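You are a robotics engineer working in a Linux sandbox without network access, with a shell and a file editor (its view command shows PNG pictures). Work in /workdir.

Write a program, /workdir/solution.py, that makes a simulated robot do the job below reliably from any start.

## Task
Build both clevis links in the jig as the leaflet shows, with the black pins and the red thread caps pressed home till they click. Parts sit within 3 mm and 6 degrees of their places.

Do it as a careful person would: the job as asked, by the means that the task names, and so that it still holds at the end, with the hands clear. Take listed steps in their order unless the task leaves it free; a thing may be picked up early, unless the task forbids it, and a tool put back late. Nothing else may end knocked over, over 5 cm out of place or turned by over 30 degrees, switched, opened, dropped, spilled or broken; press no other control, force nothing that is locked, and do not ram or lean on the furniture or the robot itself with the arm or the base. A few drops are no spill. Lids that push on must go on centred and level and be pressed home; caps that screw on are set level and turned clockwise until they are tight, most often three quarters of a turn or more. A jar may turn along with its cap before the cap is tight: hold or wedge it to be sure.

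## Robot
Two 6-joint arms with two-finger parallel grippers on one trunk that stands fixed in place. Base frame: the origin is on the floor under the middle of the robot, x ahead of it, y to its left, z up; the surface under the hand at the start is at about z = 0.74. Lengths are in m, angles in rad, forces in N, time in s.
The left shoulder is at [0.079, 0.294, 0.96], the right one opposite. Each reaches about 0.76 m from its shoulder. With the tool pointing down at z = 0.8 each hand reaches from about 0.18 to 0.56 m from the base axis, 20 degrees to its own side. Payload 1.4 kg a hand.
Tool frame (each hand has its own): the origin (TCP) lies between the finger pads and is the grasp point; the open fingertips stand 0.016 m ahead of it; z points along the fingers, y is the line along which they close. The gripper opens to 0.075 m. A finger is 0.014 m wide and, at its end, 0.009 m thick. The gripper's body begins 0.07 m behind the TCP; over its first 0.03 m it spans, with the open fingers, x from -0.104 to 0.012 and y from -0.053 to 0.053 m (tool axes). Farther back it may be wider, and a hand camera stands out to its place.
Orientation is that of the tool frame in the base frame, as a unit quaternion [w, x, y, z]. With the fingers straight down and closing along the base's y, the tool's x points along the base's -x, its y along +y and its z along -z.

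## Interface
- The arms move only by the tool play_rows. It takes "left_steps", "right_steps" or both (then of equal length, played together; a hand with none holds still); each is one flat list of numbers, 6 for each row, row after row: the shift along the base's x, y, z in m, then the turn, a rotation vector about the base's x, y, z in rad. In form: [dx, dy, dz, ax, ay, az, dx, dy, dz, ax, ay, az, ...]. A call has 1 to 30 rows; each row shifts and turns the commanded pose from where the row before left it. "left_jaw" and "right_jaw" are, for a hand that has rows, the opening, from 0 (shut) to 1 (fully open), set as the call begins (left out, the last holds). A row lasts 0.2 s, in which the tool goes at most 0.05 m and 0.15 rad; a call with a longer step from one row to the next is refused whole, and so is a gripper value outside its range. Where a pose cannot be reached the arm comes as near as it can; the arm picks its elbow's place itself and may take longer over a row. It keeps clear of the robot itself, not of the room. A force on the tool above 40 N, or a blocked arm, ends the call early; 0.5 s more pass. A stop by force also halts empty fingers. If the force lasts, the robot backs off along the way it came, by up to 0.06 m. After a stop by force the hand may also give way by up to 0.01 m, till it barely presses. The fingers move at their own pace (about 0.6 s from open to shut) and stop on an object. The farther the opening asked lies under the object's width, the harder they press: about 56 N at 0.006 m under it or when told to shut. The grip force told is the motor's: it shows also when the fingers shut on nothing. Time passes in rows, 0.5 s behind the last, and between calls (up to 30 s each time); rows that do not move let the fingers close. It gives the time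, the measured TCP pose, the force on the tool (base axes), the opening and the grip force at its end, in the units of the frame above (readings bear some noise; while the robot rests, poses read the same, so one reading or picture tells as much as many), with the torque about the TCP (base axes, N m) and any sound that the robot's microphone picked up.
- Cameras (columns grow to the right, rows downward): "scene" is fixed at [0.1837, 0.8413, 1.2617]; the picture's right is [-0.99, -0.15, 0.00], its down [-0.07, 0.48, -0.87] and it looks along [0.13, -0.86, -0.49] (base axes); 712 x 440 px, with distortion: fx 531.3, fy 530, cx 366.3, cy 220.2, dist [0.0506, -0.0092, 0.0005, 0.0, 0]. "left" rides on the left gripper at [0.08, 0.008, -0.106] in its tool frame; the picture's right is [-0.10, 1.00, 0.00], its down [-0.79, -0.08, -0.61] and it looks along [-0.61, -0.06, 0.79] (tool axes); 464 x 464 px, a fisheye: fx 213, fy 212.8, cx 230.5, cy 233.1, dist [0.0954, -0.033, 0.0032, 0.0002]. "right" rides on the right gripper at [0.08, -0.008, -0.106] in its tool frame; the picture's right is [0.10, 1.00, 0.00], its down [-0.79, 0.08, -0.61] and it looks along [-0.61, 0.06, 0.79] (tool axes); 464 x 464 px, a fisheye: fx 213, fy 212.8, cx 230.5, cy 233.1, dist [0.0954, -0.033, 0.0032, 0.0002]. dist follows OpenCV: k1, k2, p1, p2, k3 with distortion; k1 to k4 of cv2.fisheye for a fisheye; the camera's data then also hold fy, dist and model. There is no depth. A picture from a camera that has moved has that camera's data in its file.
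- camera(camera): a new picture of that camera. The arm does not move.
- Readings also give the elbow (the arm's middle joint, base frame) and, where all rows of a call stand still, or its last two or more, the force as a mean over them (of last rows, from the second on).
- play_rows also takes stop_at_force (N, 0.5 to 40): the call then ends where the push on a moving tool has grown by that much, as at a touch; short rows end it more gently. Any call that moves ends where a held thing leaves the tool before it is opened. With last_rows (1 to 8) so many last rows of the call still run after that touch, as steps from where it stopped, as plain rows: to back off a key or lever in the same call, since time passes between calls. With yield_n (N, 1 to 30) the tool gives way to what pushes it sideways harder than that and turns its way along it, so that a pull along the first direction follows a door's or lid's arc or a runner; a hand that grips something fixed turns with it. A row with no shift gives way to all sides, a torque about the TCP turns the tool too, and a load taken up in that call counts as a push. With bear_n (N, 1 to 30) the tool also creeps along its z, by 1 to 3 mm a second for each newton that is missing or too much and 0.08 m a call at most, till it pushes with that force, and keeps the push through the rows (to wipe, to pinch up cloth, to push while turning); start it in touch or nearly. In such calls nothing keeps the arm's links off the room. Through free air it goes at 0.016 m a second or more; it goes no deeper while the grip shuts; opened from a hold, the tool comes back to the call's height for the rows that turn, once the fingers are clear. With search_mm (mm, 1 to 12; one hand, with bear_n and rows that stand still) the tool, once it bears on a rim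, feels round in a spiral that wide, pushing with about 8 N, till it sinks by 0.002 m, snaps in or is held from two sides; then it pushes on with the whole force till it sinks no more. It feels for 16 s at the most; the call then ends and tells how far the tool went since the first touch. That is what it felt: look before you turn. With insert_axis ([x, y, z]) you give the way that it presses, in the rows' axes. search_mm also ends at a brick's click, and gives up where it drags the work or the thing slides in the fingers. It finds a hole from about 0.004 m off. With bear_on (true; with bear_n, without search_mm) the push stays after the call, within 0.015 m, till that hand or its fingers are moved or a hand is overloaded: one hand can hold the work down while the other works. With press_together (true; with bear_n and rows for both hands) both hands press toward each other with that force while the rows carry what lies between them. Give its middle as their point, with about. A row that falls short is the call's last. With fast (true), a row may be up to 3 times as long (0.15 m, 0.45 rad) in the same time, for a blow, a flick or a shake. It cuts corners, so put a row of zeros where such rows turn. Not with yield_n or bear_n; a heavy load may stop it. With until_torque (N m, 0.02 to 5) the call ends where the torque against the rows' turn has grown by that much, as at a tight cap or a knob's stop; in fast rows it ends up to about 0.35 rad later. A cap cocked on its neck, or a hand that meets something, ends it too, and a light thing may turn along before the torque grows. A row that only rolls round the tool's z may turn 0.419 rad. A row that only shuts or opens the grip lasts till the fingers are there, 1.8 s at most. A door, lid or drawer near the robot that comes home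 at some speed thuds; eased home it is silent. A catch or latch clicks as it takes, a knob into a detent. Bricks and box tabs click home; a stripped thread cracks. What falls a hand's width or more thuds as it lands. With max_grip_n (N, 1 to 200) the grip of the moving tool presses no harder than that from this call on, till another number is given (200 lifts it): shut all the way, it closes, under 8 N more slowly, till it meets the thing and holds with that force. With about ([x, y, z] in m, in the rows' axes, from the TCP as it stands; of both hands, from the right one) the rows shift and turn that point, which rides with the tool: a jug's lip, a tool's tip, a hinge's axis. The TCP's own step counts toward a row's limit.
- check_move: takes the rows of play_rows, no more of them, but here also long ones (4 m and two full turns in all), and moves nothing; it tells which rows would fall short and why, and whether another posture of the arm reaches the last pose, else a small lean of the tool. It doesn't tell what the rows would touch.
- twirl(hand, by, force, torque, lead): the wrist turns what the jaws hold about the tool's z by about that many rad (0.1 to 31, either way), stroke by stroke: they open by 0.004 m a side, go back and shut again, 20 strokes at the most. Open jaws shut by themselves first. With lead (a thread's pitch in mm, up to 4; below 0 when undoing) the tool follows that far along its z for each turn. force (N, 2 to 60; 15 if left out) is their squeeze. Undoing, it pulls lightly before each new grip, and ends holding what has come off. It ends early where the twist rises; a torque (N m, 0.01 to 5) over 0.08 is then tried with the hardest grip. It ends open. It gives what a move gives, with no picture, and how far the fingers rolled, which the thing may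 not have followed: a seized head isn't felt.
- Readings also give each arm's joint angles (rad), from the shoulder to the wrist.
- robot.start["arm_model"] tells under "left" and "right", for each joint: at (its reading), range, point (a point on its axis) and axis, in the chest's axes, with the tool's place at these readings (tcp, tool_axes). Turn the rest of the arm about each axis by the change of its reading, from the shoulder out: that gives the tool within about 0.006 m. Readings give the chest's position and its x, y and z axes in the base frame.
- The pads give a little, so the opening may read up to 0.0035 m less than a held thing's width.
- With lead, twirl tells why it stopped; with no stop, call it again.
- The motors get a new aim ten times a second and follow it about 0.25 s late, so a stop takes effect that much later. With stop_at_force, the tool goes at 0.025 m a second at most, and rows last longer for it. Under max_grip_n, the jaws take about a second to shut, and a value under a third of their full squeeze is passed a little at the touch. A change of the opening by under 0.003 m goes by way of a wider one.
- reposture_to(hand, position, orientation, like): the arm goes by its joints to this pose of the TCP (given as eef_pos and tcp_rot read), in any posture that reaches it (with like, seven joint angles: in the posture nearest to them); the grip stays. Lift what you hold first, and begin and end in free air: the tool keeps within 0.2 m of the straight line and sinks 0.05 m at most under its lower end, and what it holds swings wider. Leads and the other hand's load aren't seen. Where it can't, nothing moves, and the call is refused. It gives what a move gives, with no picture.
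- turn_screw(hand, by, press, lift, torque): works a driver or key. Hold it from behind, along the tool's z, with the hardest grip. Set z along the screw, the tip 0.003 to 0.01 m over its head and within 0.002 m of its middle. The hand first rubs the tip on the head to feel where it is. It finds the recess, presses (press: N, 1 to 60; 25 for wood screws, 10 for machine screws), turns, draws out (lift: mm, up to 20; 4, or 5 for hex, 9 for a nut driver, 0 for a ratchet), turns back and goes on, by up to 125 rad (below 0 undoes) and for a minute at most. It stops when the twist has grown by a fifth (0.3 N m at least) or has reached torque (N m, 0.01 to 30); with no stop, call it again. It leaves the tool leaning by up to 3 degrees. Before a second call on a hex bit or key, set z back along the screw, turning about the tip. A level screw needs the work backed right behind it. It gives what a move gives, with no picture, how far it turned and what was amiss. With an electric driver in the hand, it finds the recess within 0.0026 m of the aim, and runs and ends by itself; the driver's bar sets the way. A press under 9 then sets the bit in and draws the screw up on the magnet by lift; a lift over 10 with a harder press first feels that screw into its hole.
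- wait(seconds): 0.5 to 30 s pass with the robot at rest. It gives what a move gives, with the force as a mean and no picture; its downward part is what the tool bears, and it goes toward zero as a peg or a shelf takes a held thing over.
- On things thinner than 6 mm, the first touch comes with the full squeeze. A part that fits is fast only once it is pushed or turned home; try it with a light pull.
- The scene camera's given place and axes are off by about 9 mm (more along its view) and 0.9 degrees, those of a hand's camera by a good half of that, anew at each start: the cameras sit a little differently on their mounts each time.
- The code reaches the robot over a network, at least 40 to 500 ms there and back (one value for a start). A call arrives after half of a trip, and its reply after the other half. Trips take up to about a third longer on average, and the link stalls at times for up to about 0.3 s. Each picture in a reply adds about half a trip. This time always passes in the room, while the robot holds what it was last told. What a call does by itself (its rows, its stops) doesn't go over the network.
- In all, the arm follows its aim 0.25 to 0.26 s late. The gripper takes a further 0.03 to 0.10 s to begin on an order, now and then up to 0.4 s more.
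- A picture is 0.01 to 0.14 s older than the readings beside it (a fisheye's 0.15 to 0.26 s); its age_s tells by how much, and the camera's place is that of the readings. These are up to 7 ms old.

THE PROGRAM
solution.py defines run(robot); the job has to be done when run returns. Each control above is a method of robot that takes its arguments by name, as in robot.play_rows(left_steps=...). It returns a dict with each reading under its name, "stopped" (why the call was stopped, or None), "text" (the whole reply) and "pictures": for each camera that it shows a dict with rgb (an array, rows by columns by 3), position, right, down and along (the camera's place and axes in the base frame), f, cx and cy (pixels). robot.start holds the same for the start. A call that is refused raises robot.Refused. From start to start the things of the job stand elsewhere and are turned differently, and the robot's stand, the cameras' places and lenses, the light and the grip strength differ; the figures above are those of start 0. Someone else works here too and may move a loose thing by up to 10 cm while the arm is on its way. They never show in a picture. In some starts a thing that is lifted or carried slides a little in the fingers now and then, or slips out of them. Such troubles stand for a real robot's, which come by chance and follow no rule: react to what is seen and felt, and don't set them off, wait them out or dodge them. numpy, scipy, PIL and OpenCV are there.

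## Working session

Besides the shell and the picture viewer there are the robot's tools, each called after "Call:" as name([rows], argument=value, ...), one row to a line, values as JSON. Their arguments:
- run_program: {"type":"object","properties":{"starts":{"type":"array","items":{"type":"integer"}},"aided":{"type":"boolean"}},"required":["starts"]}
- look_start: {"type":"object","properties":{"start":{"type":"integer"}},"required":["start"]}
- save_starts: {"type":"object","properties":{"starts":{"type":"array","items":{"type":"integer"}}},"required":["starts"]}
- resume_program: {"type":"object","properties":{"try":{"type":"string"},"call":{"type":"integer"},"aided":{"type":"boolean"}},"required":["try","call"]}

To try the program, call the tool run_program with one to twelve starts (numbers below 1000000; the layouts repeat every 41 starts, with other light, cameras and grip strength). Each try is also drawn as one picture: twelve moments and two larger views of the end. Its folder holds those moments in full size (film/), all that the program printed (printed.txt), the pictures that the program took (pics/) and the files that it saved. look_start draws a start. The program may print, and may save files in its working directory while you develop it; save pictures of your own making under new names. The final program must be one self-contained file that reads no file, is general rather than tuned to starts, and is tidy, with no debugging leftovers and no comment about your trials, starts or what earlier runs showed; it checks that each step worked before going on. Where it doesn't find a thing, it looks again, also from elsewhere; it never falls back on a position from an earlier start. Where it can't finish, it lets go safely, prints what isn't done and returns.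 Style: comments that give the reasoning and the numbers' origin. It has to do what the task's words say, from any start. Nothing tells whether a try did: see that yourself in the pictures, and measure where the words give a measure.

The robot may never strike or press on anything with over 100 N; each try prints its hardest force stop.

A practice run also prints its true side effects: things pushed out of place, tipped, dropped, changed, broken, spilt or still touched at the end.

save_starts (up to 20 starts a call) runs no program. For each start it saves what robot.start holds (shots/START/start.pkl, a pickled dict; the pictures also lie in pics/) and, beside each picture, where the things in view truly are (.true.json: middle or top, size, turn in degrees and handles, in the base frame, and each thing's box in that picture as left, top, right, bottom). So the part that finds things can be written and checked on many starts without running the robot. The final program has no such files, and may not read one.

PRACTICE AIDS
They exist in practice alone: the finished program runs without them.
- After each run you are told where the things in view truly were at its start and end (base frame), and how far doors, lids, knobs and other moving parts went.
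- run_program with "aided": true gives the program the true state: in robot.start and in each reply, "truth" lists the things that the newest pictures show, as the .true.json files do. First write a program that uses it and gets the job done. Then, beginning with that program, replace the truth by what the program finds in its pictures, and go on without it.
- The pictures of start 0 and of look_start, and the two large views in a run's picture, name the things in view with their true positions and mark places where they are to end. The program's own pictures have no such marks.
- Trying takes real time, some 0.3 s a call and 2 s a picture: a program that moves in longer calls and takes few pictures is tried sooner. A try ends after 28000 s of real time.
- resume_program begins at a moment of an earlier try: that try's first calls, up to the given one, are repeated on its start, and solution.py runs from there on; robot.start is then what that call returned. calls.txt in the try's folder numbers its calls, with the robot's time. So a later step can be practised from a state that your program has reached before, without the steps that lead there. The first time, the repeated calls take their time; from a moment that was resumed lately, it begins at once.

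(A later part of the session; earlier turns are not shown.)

```bash
cd /workdir; cat src/30_models.py src/35_calibration.py src/40_room.py src/45_arm.py
```

```text
# ---------------------------------------------------------------- the gripper, the jig and the parts
# All sizes are in mm and were measured from hand camera pictures.

def camera_mount(hand):
    """The camera's place in the tool frame, as the robot's data give it."""
    m = MIRROR[hand]
    axes = np.array([[0, 1, 0], [-0.7918, 0, -0.6108], [-0.6108, 0, 0.7918]]).T
    return pose((0.08, -0.008 * m, -0.106), rot(2, -5.7 * DEG * m) @ axes)


def finger_outlines(opening):
    """The edges of both fingers that the hand's own camera sees against the table."""
    rim = np.array([(5.7, 21.3, -44), (5.5, 15.7, -30), (6.8, 8.2, -15), (5.4, 6.0, -2), (6, 2.7, 15.5),
                    (6, 0.6, 16), (5.5, 0, 16), (-4, 0, 16), (-5.4, 0, 15), (-16.5, 0.2, 5),
                    (-29.4, 0.9, -10), (-42.7, 1.9, -25)]) + (0, opening / MM / 2, 0)
    shape = Shape()
    for side in (1, -1):
        shape.wire((rim * (1, side, 1))[::side], (0.6, 0, -0.8), -1)
    return shape


def gripper(opening):
    """The fingers and the body as solids, for what they hide from the camera."""
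    tip = np.vstack([box((-5, 6), (0, 2.7), (16,)), box((-33, 6.5), (0, 8.4), (-15,))])
    base = np.vstack([box((-33, 6.5), (0, 8.4), (-15,)), box((-60, 6), (0,), (-40,)), box((-60, 6), (24,), (-48,)),
                      box((-70, 12), (-20, 24), (-62,))])
    shape = Shape().piece(box((-104, 12), (-55, 55), (-100, -58)))
    for side in (1, -1):
        for piece in (tip, base):
            shape.piece((piece + (0, opening / MM / 2, 0)) * (1, side, 1))
    return shape


# The jig's frame lies in the middle of the plate's top, x toward the long nest.
PLATE = np.array([70.2, 138.2, 12.0])
NESTS = {"blue": (40, 60, 16), "green": (-40, 48, 9)}       # x of the nest, y of its holes and of its pegs
SADDLE = 6.5


def jig_shape():
    shape = Shape().piece(box((-PLATE[0], PLATE[0]), (-PLATE[1], PLATE[1]), (-11.1, 0)), outline=-1, gap=5)
    for x, hole, peg in NESTS.values():
        shape.piece(box((x - 8.9, x + 8.9), (13.5 - hole, hole - 13.5), (0, SADDLE)), top=1, gap=3)
        for end in (1, -1):
            shape.piece(lathe([(3.7, SADDLE), (3.7, 12.7), (1.6, 15.8)], at=(x, end * peg, 0), n=8))
            shape.ring((x, end * hole, 0), 6.1, 0, n=10)
            for side in (1, -1):
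                shape.piece(box((x + side * 12.9, x + side * 16.3), (end * (hole - 7.7), end * (hole + 33.7)),
                                (0, 3.9)), top=1, gap=3)
    return shape


JIG = jig_shape()

# The rack's frame lies on the table under the middle of its row of caps, x toward its tall block.
CRADLES = [pose((0, y * MM, 14 * MM), rot(1, -np.pi / 2)) for y in (-60, -20, 20, 60)]
WARM = (1, 0, -1)
RACK = (Shape(WARM).piece(box((-22.4, 74), (-85, 85), (0, 6)), outline=1, gap=5)
        .piece(box((38, 74), (-85, 85), (6, 29)), outline=1, gap=5).joined())


def bar_shape(nest, channel):
    """x runs along the bar."""
    _, hole, peg = NESTS[nest]
    shape = Shape(channel).piece(box((-hole, hole), (-8.7, 8.7), (-4.4, 4.4)), outline=1, gap=2.5)
    for end in (1, -1):
        shape.piece(lathe([(12.5, -4.4), (12.5, 4.4)], at=(end * hole, 0, 0)), outline=1)
        for side in (1, -1):
            shape.ring((end * hole, 0, side * 4.4), 8.0, -1, side=side, n=16)
            shape.ring((end * peg, 0, side * 4.4), 3.9, -1, side=side, n=10)
    return shape.joined()


def fork_shape():
    """The origin lies between the ears' holes, x runs toward the stud and z along the holes."""
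    a = np.linspace(90, 270, 11) * DEG
    ear = np.vstack([12.3 * np.c_[np.cos(a), np.sin(a)], [(19.2, -12.3), (19.2, 12.3)]])
    shape = Shape().piece(box((19.2, 28.9), (-12.3, 12.3), (-11.9, 11.9)), outline=0, top=0)
    for side in (1, -1):
        shape.piece([(x, y, side * z) for x, y in ear for z in (6.7, 11.9)], outline=0, top=0)
        shape.ring((0, 0, side * 11.9), 5.2, 0, side=side, n=14)
    shape.piece(lathe([(8.95, 28.9), (8.95, 35.4), (7.95, 36.4)], axis=0, n=16), outline=0)
    return shape.piece(lathe([(5.7, 36.4), (5.7, 57.6), (4.5, 58.8)], axis=0, n=16), outline=0).joined()


# The round parts have their origin in the middle, and go in along their -z.
BUSH = (Shape(WARM).piece(lathe([(9.8, 3.1), (9.8, 5.5)]), outline=1)
        .piece(lathe([(6.2, -5.5), (7.2, -4.5), (7.2, 3.1)]), outline=1)
        .ring((0, 0, 5.5), 4.9, -1, n=16).ring((0, 0, -5.5), 4.9, -1, side=-1, n=16))
PIN = (Shape().piece(lathe([(8.5, 8.2), (9, 8.7), (9, 19.3), (7.4, 20.9)]), outline=-1)
       .piece(lathe([(3.8, -21.5), (4.9, -19.5), (4.9, 8.2)], n=16), outline=0).ring((0, 0, 21.5), 3.4, 1, n=12))
CAP = Shape((1, -1, 0)).piece(lathe([(8, -11), (8, 9.1), (6.1, 11)]), outline=1).ring((0, 0, -11), 5.9, -1, side=-1, n=14)
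FORK = fork_shape()
SHAPES = {"blue": bar_shape("blue", (-1, 0, 1)), "green": bar_shape("green", (-0.7, 1, -0.3)),
          "bush": BUSH, "fork": FORK, "pin": PIN, "cap": CAP}


# ---------------------------------------------------------------- where the hands truly are

def gravity_torques(hand, q):
    """What the arm's own weight (links of about 1.3, 1.0, 0.45, 0.4 and 0.7 kg) puts on each joint."""
    upper, fore, short = np.moveaxis(np.sin(link_angles(q)) * LINKS, -1, 0)
    mass = (forward(hand, q) @ (-0.04, 0, -0.1, 1))[..., :3] - shoulder(hand)
    out, aside, _ = np.moveaxis((rot(2, -MIRROR[hand] * q[..., 0]) @ mass[..., None])[..., 0], -1, 0)
    pitch = 0.4 * short + 0.7 * (out - 0.02 - upper - fore)
    elbow = pitch + 2.05 * fore
    return 9.81 * np.stack([0 * out, elbow + 3.2 * upper, elbow, pitch, 0.7 * MIRROR[hand] * aside, 0 * out], -1)


class Calibration:
    """A Kalman filter over what makes the readings differ from the truth, fed by sightings of the jig.

    For each arm it holds six joint offsets, the joints' give under the arm's weight, their play,
    and the camera's seat on the hand; then the jig's x, y, z and turn."""

    GIVE = np.array([0, 0.0006, 0.0015, 0.003, 0.003, 0])       # rad per N m
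    PLAY = np.array([0, 0, 0, 0.003, 0.003, 0])                 # rad, to the side that the weight pulls

    def __init__(self):
        arm = np.r_[np.full(6, 0.025), self.GIVE * 0.6, self.PLAY * 0.4, np.full(6, 0.01)]
        self.x = np.tile(np.r_[np.zeros(6), self.GIVE, self.PLAY, np.zeros(6)], 3)[:52]
        self.x[48:] = 0.33, 0, TABLE + PLATE[2] * MM, 0
        self.cov = np.diag(np.r_[arm, arm, 0.05, 0.05, 0.001, 0.2] ** 2)
        self.seat = {hand: camera_mount(hand) for hand in HANDS}

    @staticmethod
    def own(hand):
        return slice(0, 24) if hand == "left" else slice(24, 48)

    def jig(self, x=None):
        x = self.x if x is None else x
        return pose(x[48:51], rot(2, x[51]))

    def mount(self, hand, x=None):
        return self.seat[hand] @ twist((self.x if x is None else x)[self.own(hand)][18:])

    def error(self, hand, q, x=None):
        offset, give, play, _ = (self.x if x is None else x)[self.own(hand)].reshape(4, 6)
        torque = gravity_torques(hand, q)
        return offset + give * torque + play * np.tanh(torque / 0.1)

    def tool(self, hand, q, x=None):
        return forward(hand, q + self.error(hand, q, x))

    def joints(self, hand, T):
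        """The joint readings at which the tool truly is at T, and the room that the joints have left."""
        true, room = inverse(hand, T)
        q = true - self.error(hand, true - self.error(hand, true))
        straight = np.minimum(q[..., 2], true[..., 2]) - ELBOW_ZERO - LEAST_BEND
        within = np.minimum(q - JOINT_LOW, JOINT_HIGH - q).min(-1)
        return q, np.where(room < -LEAST_BEND, room, np.minimum(within, straight))

    def camera(self, hand, q, x=None):
        return self.tool(hand, q, x) @ self.mount(hand, x)

    def set_seat(self, hand, seat, cov):
        self.seat[hand] = seat
        part = slice(self.own(hand).stop - 6, self.own(hand).stop)
        self.cov[part, part] = cov

    def expect(self, hand, q):
        """The jig's pose in the camera's frame, how it changes with the state, and its scatter."""
        def seen(x):
            return inv(self.camera(hand, q, x)) @ self.jig(x)

        T = seen(self.x)
        J = np.zeros((6, 52))
        for i in np.r_[self.own(hand), 48:52]:
            if self.cov[i, i] > 0:
                J[:, i] = untwist(inv(T) @ seen(self.x + 1e-5 * np.eye(52)[i])) * 1e5
        # What no parameter explains is about 0.7 mm and 0.15 degrees at the fingers.
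        return T, J, spread(0.7, 0.15, about=inv(self.mount(hand) @ T)[:3, 3])

    def update(self, hand, q, seen, cov):
        before = self.x
        for _ in range(2):
            T, J, scatter = self.expect(hand, q)
            gain = self.cov @ J.T @ np.linalg.inv(J @ self.cov @ J.T + cov + scatter)
            self.x = before + gain @ (untwist(inv(T) @ seen) + J @ (self.x - before))
        self.cov = self.cov - gain @ J @ self.cov


# ---------------------------------------------------------------- room for the hand

def finger_points():
    """Points on one finger, from its pad (y = 0) outward; rows: z, back edge, thickness."""
    cuts = [(16, -5, 4), (13, -8, 9), (10, -11.5, 9), (6, -15.5, 9), (1, -20, 9), (-5, -25, 9), (-12, -31, 9),
            (-20, -38, 11), (-30, -47, 16), (-42, -58, 21)]
    return np.array([(x, y, z) for z, back, thick in cuts for y in (0, thick)
                     for x in ((6, 2, -1.5, back) if z > 14 else (6, back))]) * MM


FINGER = finger_points()
# The body as the robot's data bound it, the wrist behind it, and the camera on its bracket.
BODY = np.vstack([box(np.linspace(-104, 12, 7), np.linspace(-53, 53, 7), (-68,)),
                  box((-104, -46, 12), (-53, 0, 53), (-100,)), lathe([(48, -150), (48, -220)], at=(-44, 0, 0), n=10),
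                  box((30, 50), (-10, 10), (-112,)), box((74, 102), (-22, 0, 22), (-102, -130))]) * MM
# The corners that the robot's own check for meeting itself goes by.
CORNERS = np.vstack([box((-20, -68), (-52, 52), (-68,)), box((-104, 12), (-25, 25), (-70,)),
                     box((74, 88, 102), (-18, 18), (-116,)), box((88,), (-18, 18), (-102, -130))]) * MM
PLATFORM = np.array([0.168, 0.868])         # the front and the top of the slab that carries the arms
MAP_CORNER, MAP_SIZE = np.array([0.1, -0.64]), (760, 1280)      # the map of heights has cells of 1 mm


def fingers(T, opening):
    own = FINGER + np.multiply.outer(np.asarray(opening) / 2, (0, 1, 0))[..., None, :]
    own = np.concatenate([own, own * (1, -1, 1)], -2)
    return own @ np.swapaxes(T[..., :3, :3], -1, -2) + T[..., None, :3, 3]


def gap_to_robot(hand, T, opening):
    """The least distance of the hand from the platform and from its own arm's foot."""
    P = np.concatenate([act(T, CORNERS), fingers(T, opening)[..., 7::6, :]], -2)
    foot = np.maximum(np.linalg.norm(P[..., :2] - shoulder(hand)[:2], axis=-1) - 0.06, P[..., 2] - 1.03)
    return np.minimum((P[..., ::2] - PLATFORM).max(-1), foot).min(-1)


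def cells(P):
    return np.clip(np.rint((P[..., :2] - MAP_CORNER) / MM).astype(np.int32), 0, np.subtract(MAP_SIZE, 1))


class Room:
    """How high things stand over each spot of the table, with 1, 4 and 10 mm to spare round them."""

    def __init__(self, things, walls):
        top = np.full(MAP_SIZE, TABLE, np.float32)
        pieces = [act(T, corners) for shape, T in things for corners in shape.corners]
        for P in sorted(pieces, key=lambda P: P[:, 2].max()):
            cv2.fillConvexPoly(top, cv2.convexHull(cells(P)[:, ::-1].copy()), float(P[:, 2].max()))
        self.tight, self.near, self.wide = (cv2.dilate(top, np.ones((n, n), np.uint8)) for n in (3, 9, 21))
        self.walls = walls

    @staticmethod
    def gap(heights, P):
        return (P[..., 2] - heights[tuple(np.moveaxis(cells(P), -1, 0))]).min(-1)

    def travel_gap(self, hand, T, opening, load):
        P = np.concatenate([act(T, np.vstack([BODY, load])), fingers(T, opening)], -2)
        # A standing pin, the tallest part, may have been put anywhere meanwhile.
        return np.min([self.gap(self.wide, P), self.gap(self.walls, P), P[..., 2].min(-1) - TABLE - 40 * MM,
                       gap_to_robot(hand, T, opening) + 5 * MM], 0)


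# ---------------------------------------------------------------- moving an arm

FULL_OPENING = 0.075
# A joint only moves once its command leads it by about so much (rad): friction over stiffness.
DEAD_BAND = np.array([4, 7, 8, 8, 5, 4]) * 1e-3
STIFFNESS = np.array([80, 80, 80, 10, 10, 10.0])        # N m per rad, from the forces read under a known lead
NO_LOAD = np.zeros((0, 3))


class Trouble(Exception):
    """A step did not go as it should."""


class Arm:
    """One arm. Poses given to it and told by it are true ones, as far as the calibration knows."""

    def __init__(self, robot, hand, calibration):
        self.robot, self.hand, self.calibration = robot, hand, calibration
        self.note(robot.start)
        self.aim = self.read                # the commanded pose, kept in step with the robot's
        self.droop = np.zeros(6)            # how far the joints come to rest from their command
        self.jaw = self.width
        self.heard = ""
        self.table_colour = self.seen = None

    def note(self, reply):
        w, x, y, z = reply[self.hand + "_tcp_rot"]
        self.read = pose(reply[self.hand + "_eef_pos"], Rotation.from_quat([x, y, z, w]).as_matrix())
        self.q = inverse(self.hand, self.read)[0]
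        self.width = reply[self.hand + "_gripper_width"]

    def pose(self):
        return self.calibration.tool(self.hand, self.q)

    def joints(self, T):
        return self.calibration.joints(self.hand, T)[0]

    def reaches(self, T):
        return self.calibration.joints(self.hand, T)[1] > 0.02

    def play(self, commands, jaw=None, **how):
        """Send one row for each commanded pose, or more where a step is too long for one."""
        rows, aim = [], self.aim
        for T in commands:
            step = step_between(aim, T)
            count = int(max(np.linalg.norm(step[:3]) / 0.049, np.linalg.norm(step[3:]) / 0.148)) + 1
            for left in range(count, 0, -1):
                # The robot keeps four decimals of a row, so the aim is tracked with just those.
                rows.append((step_between(aim, T) / left).round(4))
                aim = stepped(aim, rows[-1])
        if jaw is not None:
            self.jaw = float(np.clip(jaw, 0, FULL_OPENING))
            how[self.hand + "_jaw"] = self.jaw / FULL_OPENING
        for i in range(0, len(rows), 30):
            reply = self.robot.play_rows(**{self.hand + "_steps": np.ravel(rows[i:i + 30]).tolist()}, **how)
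            self.note(reply)
            self.heard += str(reply.get("heard", ""))
            if reply["stopped"] or any(word in reply["text"] for word in ("out of reach", "would meet")):
                self.aim = self.read
                raise Trouble(f"the {self.hand} arm was stopped: {reply['stopped'] or reply['text'][:200]}")
        self.aim = aim
        return reply

    def command(self, q):
        return forward(self.hand, np.clip(q + self.droop, JOINT_LOW + 0.005, JOINT_HIGH - 0.005))

    def follow(self, path, jaw=None, learn=0.25):
        """Go through these joint readings, leading each joint by its friction. The share `learn` of what
        is missed at the end counts as droop from then on; it has to be 0 if something is touched."""
        path = np.vstack([self.q, path])
        lead, commands = np.zeros(6), []
        for a, b in zip(path, path[1:]):
            lead = np.clip(0.6 * DEAD_BAND * (b - a) / 0.003 + lead, -0.6 * DEAD_BAND, 0.6 * DEAD_BAND)
            commands.append(self.command(b + lead))
        # A picture is a quarter of a second old; the still row lets the arm come to rest before one.
        self.play(commands + commands[-1:], jaw)
        self.droop += learn * np.clip(path[-1] - self.q, -0.02, 0.02)

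    def straight(self, A, B, step):
        """Joint readings along the straight line from pose A to pose B."""
        move = step_between(A, B)
        count = int(max(np.linalg.norm(move[:3]) / step, np.linalg.norm(move[3:]) / 0.14)) + 1
        return list(self.joints(np.array([stepped(A, move * (i + 1) / count) for i in range(count)])))

    def line(self, *poses, step=0.03, jaw=None, learn=0.25):
        poses = (self.pose(),) + poses
        self.follow([q for A, B in zip(poses, poses[1:]) for q in self.straight(A, B, step)], jaw, learn)

    def settle(self, T):
        """Friction leaves each move about a millimetre off, so it may take a few tries to get nearer than that."""
        for slack in (1, 1, 1.2, 1.5, 1.5):
            miss = step_between(self.pose(), T)[:3] / MM
            say("settle", miss)  #dbg
            if np.linalg.norm(miss / (1.8, 1.8, 1.0)) < slack:
                break
            self.line(T, step=0.005, learn=0.3)

    def lead(self, q, force, point):
        """How far the commands have to lead the joints for a point on the tool to push with this force."""
        at = act(forward(self.hand, q + 1e-4 * np.eye(7, 6, -1)), [point])[:, 0]
        return (at[1:] - at[0]) @ force * 1e4 / STIFFNESS

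    def press(self, T, force, point, rows=4):
        """Head for T and build up a push there. Leading each joint by its own share keeps the soft wrist
        from bending aside, as it would if the tool were only told to go deeper."""
        start, q = self.q, self.joints(T)
        self.follow(np.linspace(start, q + self.lead(q, force, point), rows + 1)[1:], learn=0)

    def relax(self):
        self.play([self.command(self.q)] * 2)

    def grip(self, opening, **how):
        self.play([self.aim] * 2, opening, **how)

    def aloft(self, T, height):
        """T raised to a height, and drawn toward the shoulder where it would be out of reach."""
        inward = unit((shoulder(self.hand) - T[:3, 3]) * (1, 1, 0))
        options = pose(np.outer(np.arange(12) * 0.01, inward)) @ raised(T, max(0, height - T[2, 3]))
        return options[np.argmax(self.reaches(options))]

    def swing(self, A, B, pull):
        """Poses from A to B by way of the joints, so that the wrist never winds up. The tool stays
        as high as on the straight line, and is drawn toward the shoulder by pull halfway."""
        t = np.linspace(0, 1, 61)[:, None]
        poses = self.calibration.tool(self.hand, self.joints(A) * (1 - t) + self.joints(B) * t)
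        poses[:, 2, 3] = np.maximum(poses[:, 2, 3], np.linspace(A[2, 3], B[2, 3], len(t)))
        poses[:, :2, 3] += pull * np.sin(np.pi * t) * unit(shoulder(self.hand)[:2] - poses[:, :2, 3])
        return poses

    def travel(self, T, room, jaw=None, load=NO_LOAD):
        """Go to T over everything on the table, as low as 12 mm to spare allow: a load that slips falls less far."""
        here, opening, best = self.pose(), max(self.width, jaw or 0), (-np.inf, None)
        for height in (0.80, 0.82, 0.84, 0.87, 0.90, 0.94, 0.98):
            for pull in (0, 0.05, -0.04, 0.1):
                poses = self.swing(self.aloft(here, height), self.aloft(T, height), pull)
                gap = min(room.travel_gap(self.hand, poses, opening, load).min(), 12 * MM)
                if gap > best[0] + MM and (self.calibration.joints(self.hand, poses[1:])[1] > -0.1).all():
                    best = gap, poses
            if best[0] > 11 * MM:
                break
        poses = best[1]
        if poses is None:
            raise Trouble(f"the {self.hand} arm finds no way")
        steps = np.array([step_between(P, Q) for P, Q in zip(poses, poses[1:])])
        rows = np.r_[0, np.maximum(np.linalg.norm(steps[:, :3], axis=1) / 0.043,
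                                   np.linalg.norm(steps[:, 3:], axis=1) / 0.132).cumsum()]
        marks = np.linspace(0, rows[-1], int(rows[-1]) + 2)[1:]
        path = list(np.array([np.interp(marks, rows, joint) for joint in self.joints(poses).T]).T)
        # The arm cuts corners, so it is given a row to catch up at each.
        if poses[0, 2, 3] > here[2, 3] + MM:
            path = self.straight(here, poses[0], 0.03) + [self.joints(poses[0])] + path
        if poses[-1, 2, 3] > T[2, 3] + MM:
            path += path[-1:] + self.straight(poses[-1], T, 0.025)
        self.follow(path, jaw)

    def look(self):
        reply = self.robot.camera(camera=self.hand)
        self.heard += str(reply.get("heard", ""))
        self.seen = view = View(reply["pictures"][self.hand])
        view.hand, view.q, view.width = self.hand, self.q, self.width
        if self.table_colour is not None:
            view.balance(self.table_colour)
        place_view(self.calibration, view)
        return view
```

```bash
cd /workdir; cat src/50_scene.py src/55_find.py
```

```text
# ---------------------------------------------------------------- the first look round

# Tool poses for the left hand (x, y, z, yaw, tilt) and its opening; the right hand mirrors them.
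# Together they show the whole table within reach, and the jig with the wrist in many postures.
SURVEY = [(0.29, 0.32, 0.92, 0, -15, 0.02), (0.46, 0.31, 0.92, 0, 15, 0.075), (0.36, 0.24, 0.90, -85, 0, 0.075),
          (0.36, 0.10, 0.87, -100, 0, 0.02), (0.46, 0.12, 0.92, -20, 20, 0.075), (0.34, 0.04, 0.87, 30, -5, 0.02),
          (0.31, 0.14, 0.90, -10, -15, 0.02)]
PARKING = (0.29, 0.33, 1.08, 5, 25)


def own_side(hand, x, y, z, yaw, tilt):
    side = -MIRROR[hand]
    return pose((x, side * y, z), tool_axes(side * yaw * DEG, tilt * DEG))


def find_seat(hand, views):
    """The camera's true place on the hand, from the fingers' outlines at several openings."""
    mount = camera_mount(hand)
    # The given place is off by some 5 mm, more along the view, and by half a degree.
    T, cov = inv(mount), spread((5, 5, 9), 0.6, mount[:3, :3], mount[:3, 3])
    for view in views:
        view.T = np.eye(4)
        found = fit(view, finger_outlines(view.width), T, cov, trials=3000)
        if found.match > 0.7:
            T, cov = found.T, found.cov + spread(0.1, 0.05)
    return inv(T), spread(0.3, 0.6, about=T[:3, 3])


def plain_sight(view, things=()):
    """A mask of the pixels that show neither the hand nor one of these things, given as (shape, pose)."""
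    hidden = silhouette(view, *view.gripper[:2])
    hidden[np.flatnonzero(hidden[:, 231])[0] + 10:] = 1
    hidden = cv2.dilate(hidden, np.ones((5, 5), np.uint8))
    for shape, T in things:
        hidden |= silhouette(view, shape, T)
    frame = view.inside(np.dstack(np.indices(hidden.shape)[::-1]), 10)
    return (frame & (cv2.dilate(hidden, np.ones((5, 5), np.uint8)) == 0)).astype(np.float32)


def top_view(views, images, masks, points):
    """The mean of the images at these points of the room, near cameras counting most; 0 where none sees."""
    total, weights = 0, 1e-3
    for view, image, mask in zip(views, images, masks):
        uv, ray = view.project(points), points - view.T[:3, 3]
        weight = sample(mask, uv, cv2.INTER_NEAREST) * (0.1 / (ray * ray).sum(-1)) ** 4
        total, weights = total + weight * sample(image, uv), weights + weight
    return (total / weights).astype(np.float32)


def rough_jig(views):
    """The jig's pose but for a half turn: where a dark oblong of its size lies on the bright table."""
    cell = 0.004
    xs, ys = np.arange(0.14, 0.70, cell), np.arange(-0.42, 0.46, cell)
    points = grid(xs, ys, TABLE + PLATE[2] * MM)
    dark = top_view(views, [np.clip(4 - view.rgb.mean(-1) / 30, -1, 1) for view in views],
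                    [plain_sight(view) for view in views], points)
    best = (-1, None)
    local = grid(np.arange(-42, 43) * cell, np.arange(-42, 43) * cell, 0)
    for yaw in np.arange(-90, 90, 3) * DEG:
        beyond = (np.abs(local @ rot(2, yaw))[..., :2] - PLATE[:2] * MM).max(-1)
        inner, outer = (-0.02 < beyond) & (beyond < 0), (0 < beyond) & (beyond < 0.016)
        score = cv2.filter2D(dark, -1, inner / inner.sum() - outer / outer.sum(), borderType=cv2.BORDER_CONSTANT)
        i = np.unravel_index(score.argmax(), score.shape)
        best = max(best, (score[i], pose(points[i], rot(2, yaw))), key=lambda entry: entry[0])
    return best[1]


def table_colour(views):
    """The colour of the bare table, which fills most of these pictures' upper halves."""
    pixels = np.vstack([view.rgb[40:200:4, 110:350:4].reshape(-1, 3) for view in views])
    grey = pixels.mean(1)
    return np.median(pixels[(grey > np.percentile(grey, 60)) & (grey <= np.percentile(grey, 90))], axis=0)


def place_view(calibration, view):
    view.T = calibration.camera(view.hand, view.q)
    view.tool, view.jig = calibration.tool(view.hand, view.q), None
    view.gripper = gripper(view.width), view.tool, 2 * MM


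def sight_jig(calibration, view, screens=(), learn=True):
    """Fit the jig in a picture; if it shows well, the calibration may learn from it.
    view.jig is then the jig's pose as this picture has it, else None."""
    T, J, scatter = calibration.expect(view.hand, view.q)
    place_view(calibration, view)
    cov = J @ calibration.cov @ J.T + 3 * scatter
    found = fit(view, JIG, calibration.jig(), cov, [view.gripper, *screens],
                trials=4000 if np.trace(cov[:3, :3]) > 1e-4 else 500)
    if found.match > 0.65 and found.length > (350 if np.trace(cov[:3, :3]) > 1e-4 else 150):
        seen = inv(view.T) @ found.T
        if learn:
            calibration.update(view.hand, view.q, seen, found.cov)
            place_view(calibration, view)
        view.jig = view.T @ seen
    return found


def calibrate(calibration, views):
    for hand in HANDS:
        calibration.set_seat(hand, *find_seat(hand, [view for view in views if view.hand == hand]))
    for view in views:
        place_view(calibration, view)
    T = rough_jig(views)
    # The nearest pictures tell which way round the jig lies: its two nests differ in length.
    views = sorted(views, key=lambda view: np.linalg.norm(view.T[:3, 3] - T[:3, 3]))
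    turns = [T, T @ pose(R=rot(2, np.pi))]
    votes = [sum(fit(view, JIG, turn, spread(8, 2), [view.gripper], 4000).match for view in views[:3]) for turn in turns]
    T = turns[np.argmax(votes)]
    calibration.x[48:50], calibration.x[51] = T[:2, 3], heading(T[:3, 0])
    calibration.cov[[48, 49, 51], [48, 49, 51]] = np.array([0.008, 0.008, 0.04]) ** 2
    sightings = {hand: 0 for hand in HANDS}
    for view in views:
        sight_jig(calibration, view)
        sightings[view.hand] += view.jig is not None
    for view in views:
        place_view(calibration, view)
    return min(sightings.values()) >= 3


# ---------------------------------------------------------------- finding the loose parts

def resting(height, tilt=0, axis=1):
    return pose((0, 0, height * MM), rot(axis, tilt * DEG))


# The ways a part can rest on the table, the usual one first.
RESTS = {"blue": [resting(4.5)], "green": [resting(4.5)], "fork": [resting(11.9), resting(12.3, 90, 0)],
         "bush": [resting(5.5), resting(5.5, 180), resting(8.5, 73)],
         "pin": [resting(21.5), resting(7.6, 82), resting(21.5, 180)],
         "cap": [resting(8.2, 90), resting(11), resting(11, 180)]}
# What stands out by its colour, seen from above: its height, and stretches of x with their half-widths (mm).
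PATCHES = {"blue": (5, [(-62, 62, 9)]), "green": (5, [(-50, 50, 9)]), "fork": (14, [(-20, 0, 12), (10, 33, 6)]),
           "bush": (8, [(0, 0, 9.5)]), "pin": (35, [(0, 0, 9)]), "cap": (12, [(0, 0, 9.5)]),
           "rack": (12, [(0, 52, 22)])}
PATCH_MIDDLE = {"pin": (0, 0, 14.5 * MM), "fork": (20 * MM, 0, 0)}      # elsewhere it is the origin
CELL = 0.002
TABLE_AREA = ((0.168, 0.80), (-0.50, 0.50))
TABLE_AXES = np.arange(0.17, 0.95, 0.005), np.arange(-0.7, 0.7, 0.005)


def around(point, reach):
    """A window of the table."""
    return [(max(value - reach, low), min(value + reach, high)) for value, (low, high) in zip(point, TABLE_AREA)]


def colours(view):
    """For each kind of thing, how much each pixel looks like it (-1 to 1). Ratios of colours ignore shadows."""
    red, green, blue = np.moveaxis(np.log(np.maximum(cv2.GaussianBlur(view.rgb, (0, 0), 0.7), 0) + 15), -1, 0)
    warm, leafy, light = red - blue, green - (red + blue) / 2, (red + green + blue) / 3 - np.log(195)
    scores = {"blue": [(-warm - 0.5) / 0.15], "green": [(leafy - 0.2) / 0.1], "cap": [(red - green - 0.5) / 0.15],
              "bush": [(warm - 0.25) / 0.12, (0.55 - red + green) / 0.1], "rack": [(warm - 0.2) / 0.1],
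              "pin": [(-light - 0.7) / 0.2, (0.4 - np.abs(warm + 0.1)) / 0.1, (0.2 - leafy) / 0.1],
              "fork": [(-warm - 0.1) / 0.09, (warm + 0.5) / 0.1, (light + 1.0) / 0.2],
              "table": [np.clip((warm + 0.08) / 0.2, -0.6, 0.6)]}
    return {kind: np.clip(np.min(score, 0), -1, 1).astype(np.float32) for kind, score in scores.items()}


def patch_kernel(kind, yaw):
    """Averages the colour score over a part's patch, less its mean in a band round it."""
    reach = 60 if kind == "rack" else 46 if kind in ("blue", "green", "fork") else 13
    axis = np.arange(-reach, reach + 1) * CELL / MM
    x, y, _ = np.moveaxis(grid(axis, axis, 0) @ rot(2, yaw), -1, 0)
    y = np.maximum(np.abs(y) - 63, 0) if kind == "rack" else y
    beyond = np.min([np.hypot(x - np.clip(x, a, b), y) - half for a, b, half in PATCHES[kind][1]], 0)
    inner, outer = beyond < 0, (beyond > 6) & (beyond < 13)
    return (inner / inner.sum() - outer / outer.sum()) / 2


def patches(kind, views, masks, window, height=None):
    """Scores and poses (at the patch's height) of the spots that have a kind's colour and size, best first."""
    points = grid(*(np.arange(a, b, CELL) for a, b in window), TABLE + (height or PATCHES[kind][0]) * MM)
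    seen = top_view(views, [view.colours[kind] for view in views], masks, points)
    yaws = {"fork": np.arange(0, 360, 12), "blue": np.arange(0, 180, 6), "green": np.arange(0, 180, 6),
            "rack": np.arange(0, 180, 5)}.get(kind, np.zeros(1)) * DEG
    scores = np.array([cv2.filter2D(seen, -1, patch_kernel(kind, yaw), borderType=cv2.BORDER_CONSTANT) for yaw in yaws])
    best = scores.max(0)
    peaks = np.argwhere((best > 0.3) & (best == cv2.dilate(best, np.ones((11, 11), np.uint8))))
    found = [(best[i, j], pose(points[i, j], rot(2, yaws[scores[:, i, j].argmax()]))) for i, j in peaks]
    return sorted(found, key=lambda entry: -entry[0])[:12]


def is_upright(kind, T):
    """Whether a round part stands on one of its ends, so that its turn does not show."""
    return kind in ("bush", "pin", "cap") and abs(T[2, 2]) > 0.9


def on_table(kind, T, shift, turn, lift=0.4):
    """The covariance of a part that rests on something level; a lying pin may lean on a ledge."""
    leans = kind == "pin" and not is_upright(kind, T)
    tilt = 6 if leans else 0.7
    return spread((shift, shift, lift + 2 * leans), (tilt, tilt, 0 if is_upright(kind, T) else turn), T[:3, :3].T,
                  PATCH_MIDDLE.get(kind, (0, 0, 0)))


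def clear_views(views, masks, point, count):
    """The nearest views that show a point and what is round it."""
    rings = point + lathe([(0.012, 0), (0.028, 0)], n=8)
    ranked = []
    for view, mask in zip(views, masks):
        shown = sample(mask, view.project(rings)[None])[0]
        if shown[:8].mean() > 0.6:
            ranked.append((np.linalg.norm(view.T[:3, 3] - point) / shown.mean() ** 2, view))
    return [view for _, view in sorted(ranked, key=lambda entry: entry[0])[:count]]


def fit_all(views, shape, T, cov, screens=(), trials=600):
    """One pose from several pictures; each picture's own place is good to about a millimetre."""
    fits = []
    for view in views:
        fits.append(fit(view, shape, T, cov, [view.gripper, *screens], trials))
        if fits[-1].match < 0.45:
            break
        T, cov, trials = fits[-1].T, fits[-1].cov + spread((1.5, 1.5, 0.2), 0.3, T[:3, :3].T), 400
    return Fit(T, cov, np.mean([f.match for f in fits]), fits[0].length, np.mean([f.support for f in fits]))


def convincing(kind, found, colour):
    """colour, match and support each run from 0 to 1; the limits lie between the sums of parts and of clutter."""
    return colour + found.match + found.support > {"pin": 1.9, "fork": 1.6, "cap": 1.9}.get(kind, 1.7)


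def identify(kind, views, spot, floors, screens):
    """Try the ways in which a part could rest so that its patch lies at the spot; return the best fit."""
    best, merit = Fit(spot, None), 0
    mark = PATCH_MIDDLE.get(kind, (0, 0, 0))
    shift, trials = (6, 4000) if kind == "fork" else (4, 500)
    for rest in RESTS[kind]:
        even = is_upright(kind, rest) or kind in NESTS
        for floor, yaw in product(floors, [0] if even else [0, 180] if kind == "fork" else range(0, 360, 30)):
            T = pose((0, 0, floor), spot[:3, :3] @ rot(2, yaw * DEG)) @ rest
            # The patch was placed at a guessed height; it truly lies somewhere along that line of sight.
            T[:2, 3] += views[0].on_level(views[0].project(spot[:3, 3]), act(T, mark)[2])[:2] - act(T, mark)[:2]
            found = fit_all(views, SHAPES[kind], T, on_table(kind, T, shift, 10), screens, trials)
            # An unusual way of lying has to fit clearly better.
            worth = found.match + found.support - (0 if rest is RESTS[kind][0] else 0.15)
            if worth > merit:
                best, merit = found, worth
        if merit > (1.1 if kind == "fork" else 1.5):
            break
    return best


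def find_walls(table):
    """A map of heights for the leaflet at the back and a wall at the side, from the map of how much the
    table's colour shows; both are bluer than it."""
    cell, (xs, ys) = 0.005, TABLE_AXES
    points = grid(xs, ys, TABLE)
    x, y, _ = np.moveaxis(grid(*(MAP_CORNER[i] + np.arange(MAP_SIZE[i]) * MM for i in (0, 1)), 0), -1, 0)
    heights = np.zeros(MAP_SIZE, np.float32)
    for side in (1, -1):
        across = table[(xs > 0.3) & (xs < 0.6)].mean(0)[::side]
        drop = np.convolve(across, np.repeat([-1 / 6, 1 / 6], 6), "same") * (ys > 0.42) * (ys < 0.66)
        if drop.max() > 0.25:
            heights[side * y > ys[drop.argmax()] - 0.01] = 2
    # The leaflet is 0.42 m wide and leans back by some 25 degrees; 22 are allowed for.
    best, local = (0, 0, None), grid(np.arange(-36, 37) * cell, np.arange(-50, 51) * cell, 0)
    for yaw in np.arange(-40, 41, 2) * DEG:
        depth, along, _ = np.moveaxis(local @ rot(2, yaw), -1, 0)
        board = (np.abs(along) < 0.21) & (depth > 0) & (depth < 0.06)
        round_it = (np.abs(along) < 0.24) & (np.abs(depth) < 0.06) & ~board
        score = cv2.filter2D(table, -1, round_it / round_it.sum() - board / board.sum()) * (xs > 0.45)[:, None]
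        i = np.unravel_index(score.argmax(), score.shape)
        best = max(best, (score[i], yaw, points[i]), key=lambda entry: entry[0])
    score, yaw, foot = best
    if score > 0.1:
        depth, along, _ = np.moveaxis((np.dstack([x, y, 0 * x]) - foot) @ rot(2, yaw), -1, 0)
        board = (np.abs(along) < 0.225) & (depth > -0.01)
        heights[board] = np.maximum(heights[board], TABLE + np.minimum(2.5 * (depth[board] + 0.01), 0.25))
    return heights


class Part:
    def __init__(self, kind, T):
        self.kind, self.T, self.shape = kind, T, SHAPES[kind]
        self.seen_in = None                 # the picture that last showed it
        self.failures = 0

    def middle(self):
        return act(self.T, PATCH_MIDDLE.get(self.kind, (0, 0, 0)))

    def core(self):
        """Points along the part's middle, about a centimetre apart."""
        ends = {"blue": (-60, 60), "green": (-48, 48), "fork": (0, 50), "pin": (-16, 14.5)}.get(self.kind, (0, 0))
        axis = UP if self.kind == "pin" else (1, 0, 0)
        return act(self.T, np.outer(np.linspace(*ends, round((ends[1] - ends[0]) / 10) + 1) * MM, axis))

    def covers(self, points, margin):
        return np.linalg.norm(self.core()[:, None, :2] - np.reshape(points, (-1, 3))[:, :2], axis=-1).min() < margin


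class World:
    """What is known of the things on the table. Poses of seated parts are kept in the jig's frame."""

    def __init__(self, calibration, views):
        self.calibration, self.loose, self.seated, self.rack = calibration, [], {}, None
        for view in views:
            view.colours = colours(view)
        masks = [plain_sight(view, self.fixed()) for view in views]
        for _, spot in patches("rack", views, masks, TABLE_AREA)[:2]:
            near = clear_views(views, masks, spot[:3, 3], 3)
            turns = [raised(spot, TABLE - spot[2, 3]) @ turn for turn in (np.eye(4), pose((0.052, 0, 0), rot(2, np.pi)))]
            found = max((fit_all(near, RACK, T, spread((6, 6, 0.4), (0.3, 0.3, 3))) for T in turns), key=lambda f: f.support)
            if found.match > 0.7:
                self.rack = found.T
                break
        masks = [plain_sight(view, self.fixed()) for view in views]
        table = top_view(views, [view.colours["table"] for view in views], masks, grid(*TABLE_AXES, TABLE))
        # A median over 55 mm wipes the loose parts out of this map.
        self.table = cv2.medianBlur(np.uint8(128 + 127 * table), 11) / 127 - 1
        self.walls = find_walls(self.table)

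    def fixed(self):
        jig = self.calibration.jig()
        return ([(JIG, jig)] + [(part.shape, jig @ part.T) for part in self.seated.values()]
                + [(RACK, self.rack)] * (self.rack is not None))

    def parts(self, kind):
        return [part for part in self.loose if part.kind == kind]

    def room(self, without=None):
        return Room(self.fixed() + [(part.shape, part.T) for part in self.loose if part is not without], self.walls)

    def notice(self, views, window=TABLE_AREA):
        """Bring the list of loose parts up to date with what these pictures show of a window of the table."""
        jig = self.calibration.jig()
        hiding = [(part.shape, jig @ part.T) for part in self.seated.values()]
        screens = [(shape, T, 0) for shape, T in self.fixed()[1:]]
        floors = Room(self.fixed(), self.walls).tight
        for view in views:
            view.colours = colours(view)
        plain, off_jig, off_rack = ([plain_sight(view, hiding + more) for view in views]
                                    for more in ([], self.fixed()[:1], [(RACK, self.rack)] * (self.rack is not None)))
        for part in list(self.loose):
            self.track(part, views, plain, window, screens)
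        for kind in SHAPES:
            masks = off_rack if kind == "bush" else off_jig if kind in ("fork", "pin") else plain
            spots = patches(kind, views, masks, window)
            if kind == "pin":
                spots += patches(kind, views, masks, window, height=10)
            for score, spot in spots:
                fresh = [part for part in self.loose if part.seen_in in views]
                near = clear_views(views, masks, spot[:3, 3], 2)
                wanted = (1 if kind in NESTS else 4) - sum(part.kind == kind for part in fresh + list(self.seated.values()))
                if not wanted or not near or self.walls[tuple(cells(spot[:3, 3]))] > 0 or self.explained(spot, near[0], fresh):
                    continue
                under = np.unique(floors[tuple(cells(spot[:3, 3] + lathe([(0, 0), (0.012, 0)], n=8)).T)].round(3))
                found = identify(kind, near, spot, under[:2], screens)
                if convincing(kind, found, score):
                    self.add(Part(kind, found.T), near[0])

    @staticmethod
    def explained(spot, view, parts):
        """Whether a patch belongs to one of these parts."""
        return any(part.shape.hides((inv(part.T) @ view.T)[:3, 3], act(inv(part.T), spot[None, :3, 3]), 3 * MM)[0]
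                   for part in parts)

    def track(self, part, views, masks, window, screens):
        middle = part.middle()
        near = clear_views(views, masks, middle, 2)
        if not near or not all(a < value < b for value, (a, b) in zip(middle, window)):
            return
        others = [(other.shape, other.T, 0) for other in self.loose if other is not part and other.covers(middle, 0.08)]
        found = fit_all(near, part.shape, part.T, on_table(part.kind, part.T, 4, 5), screens + others)
        points = np.array([middle]) + lathe([(0.006, 0)], n=8) if part.kind in ("pin", "bush", "cap") else part.core()
        colour = np.mean(sample(near[0].colours[part.kind], near[0].project(points)[None]))
        if convincing(part.kind, found, 0.5 + 0.35 * colour):
            part.T, part.seen_in = found.T, near[0]
        elif colour < -0.8 and not any(shape.hides((inv(T) @ near[0].T)[:3, 3], act(inv(T), middle[None]))[0]
                                       for shape, T, _ in screens + others):
            self.loose.remove(part)

    def add(self, part, view):
        """A part that shows where another was thought to lie takes its place."""
        same = [other for other in self.loose if other.covers(part.core(), 0.012) and other.kind == part.kind]
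        if not any(other.seen_in is view for other in same):
            part.seen_in, part.failures = view, max([other.failures for other in same], default=0)
            self.loose = [other for other in self.loose if other not in same] + [part]
```

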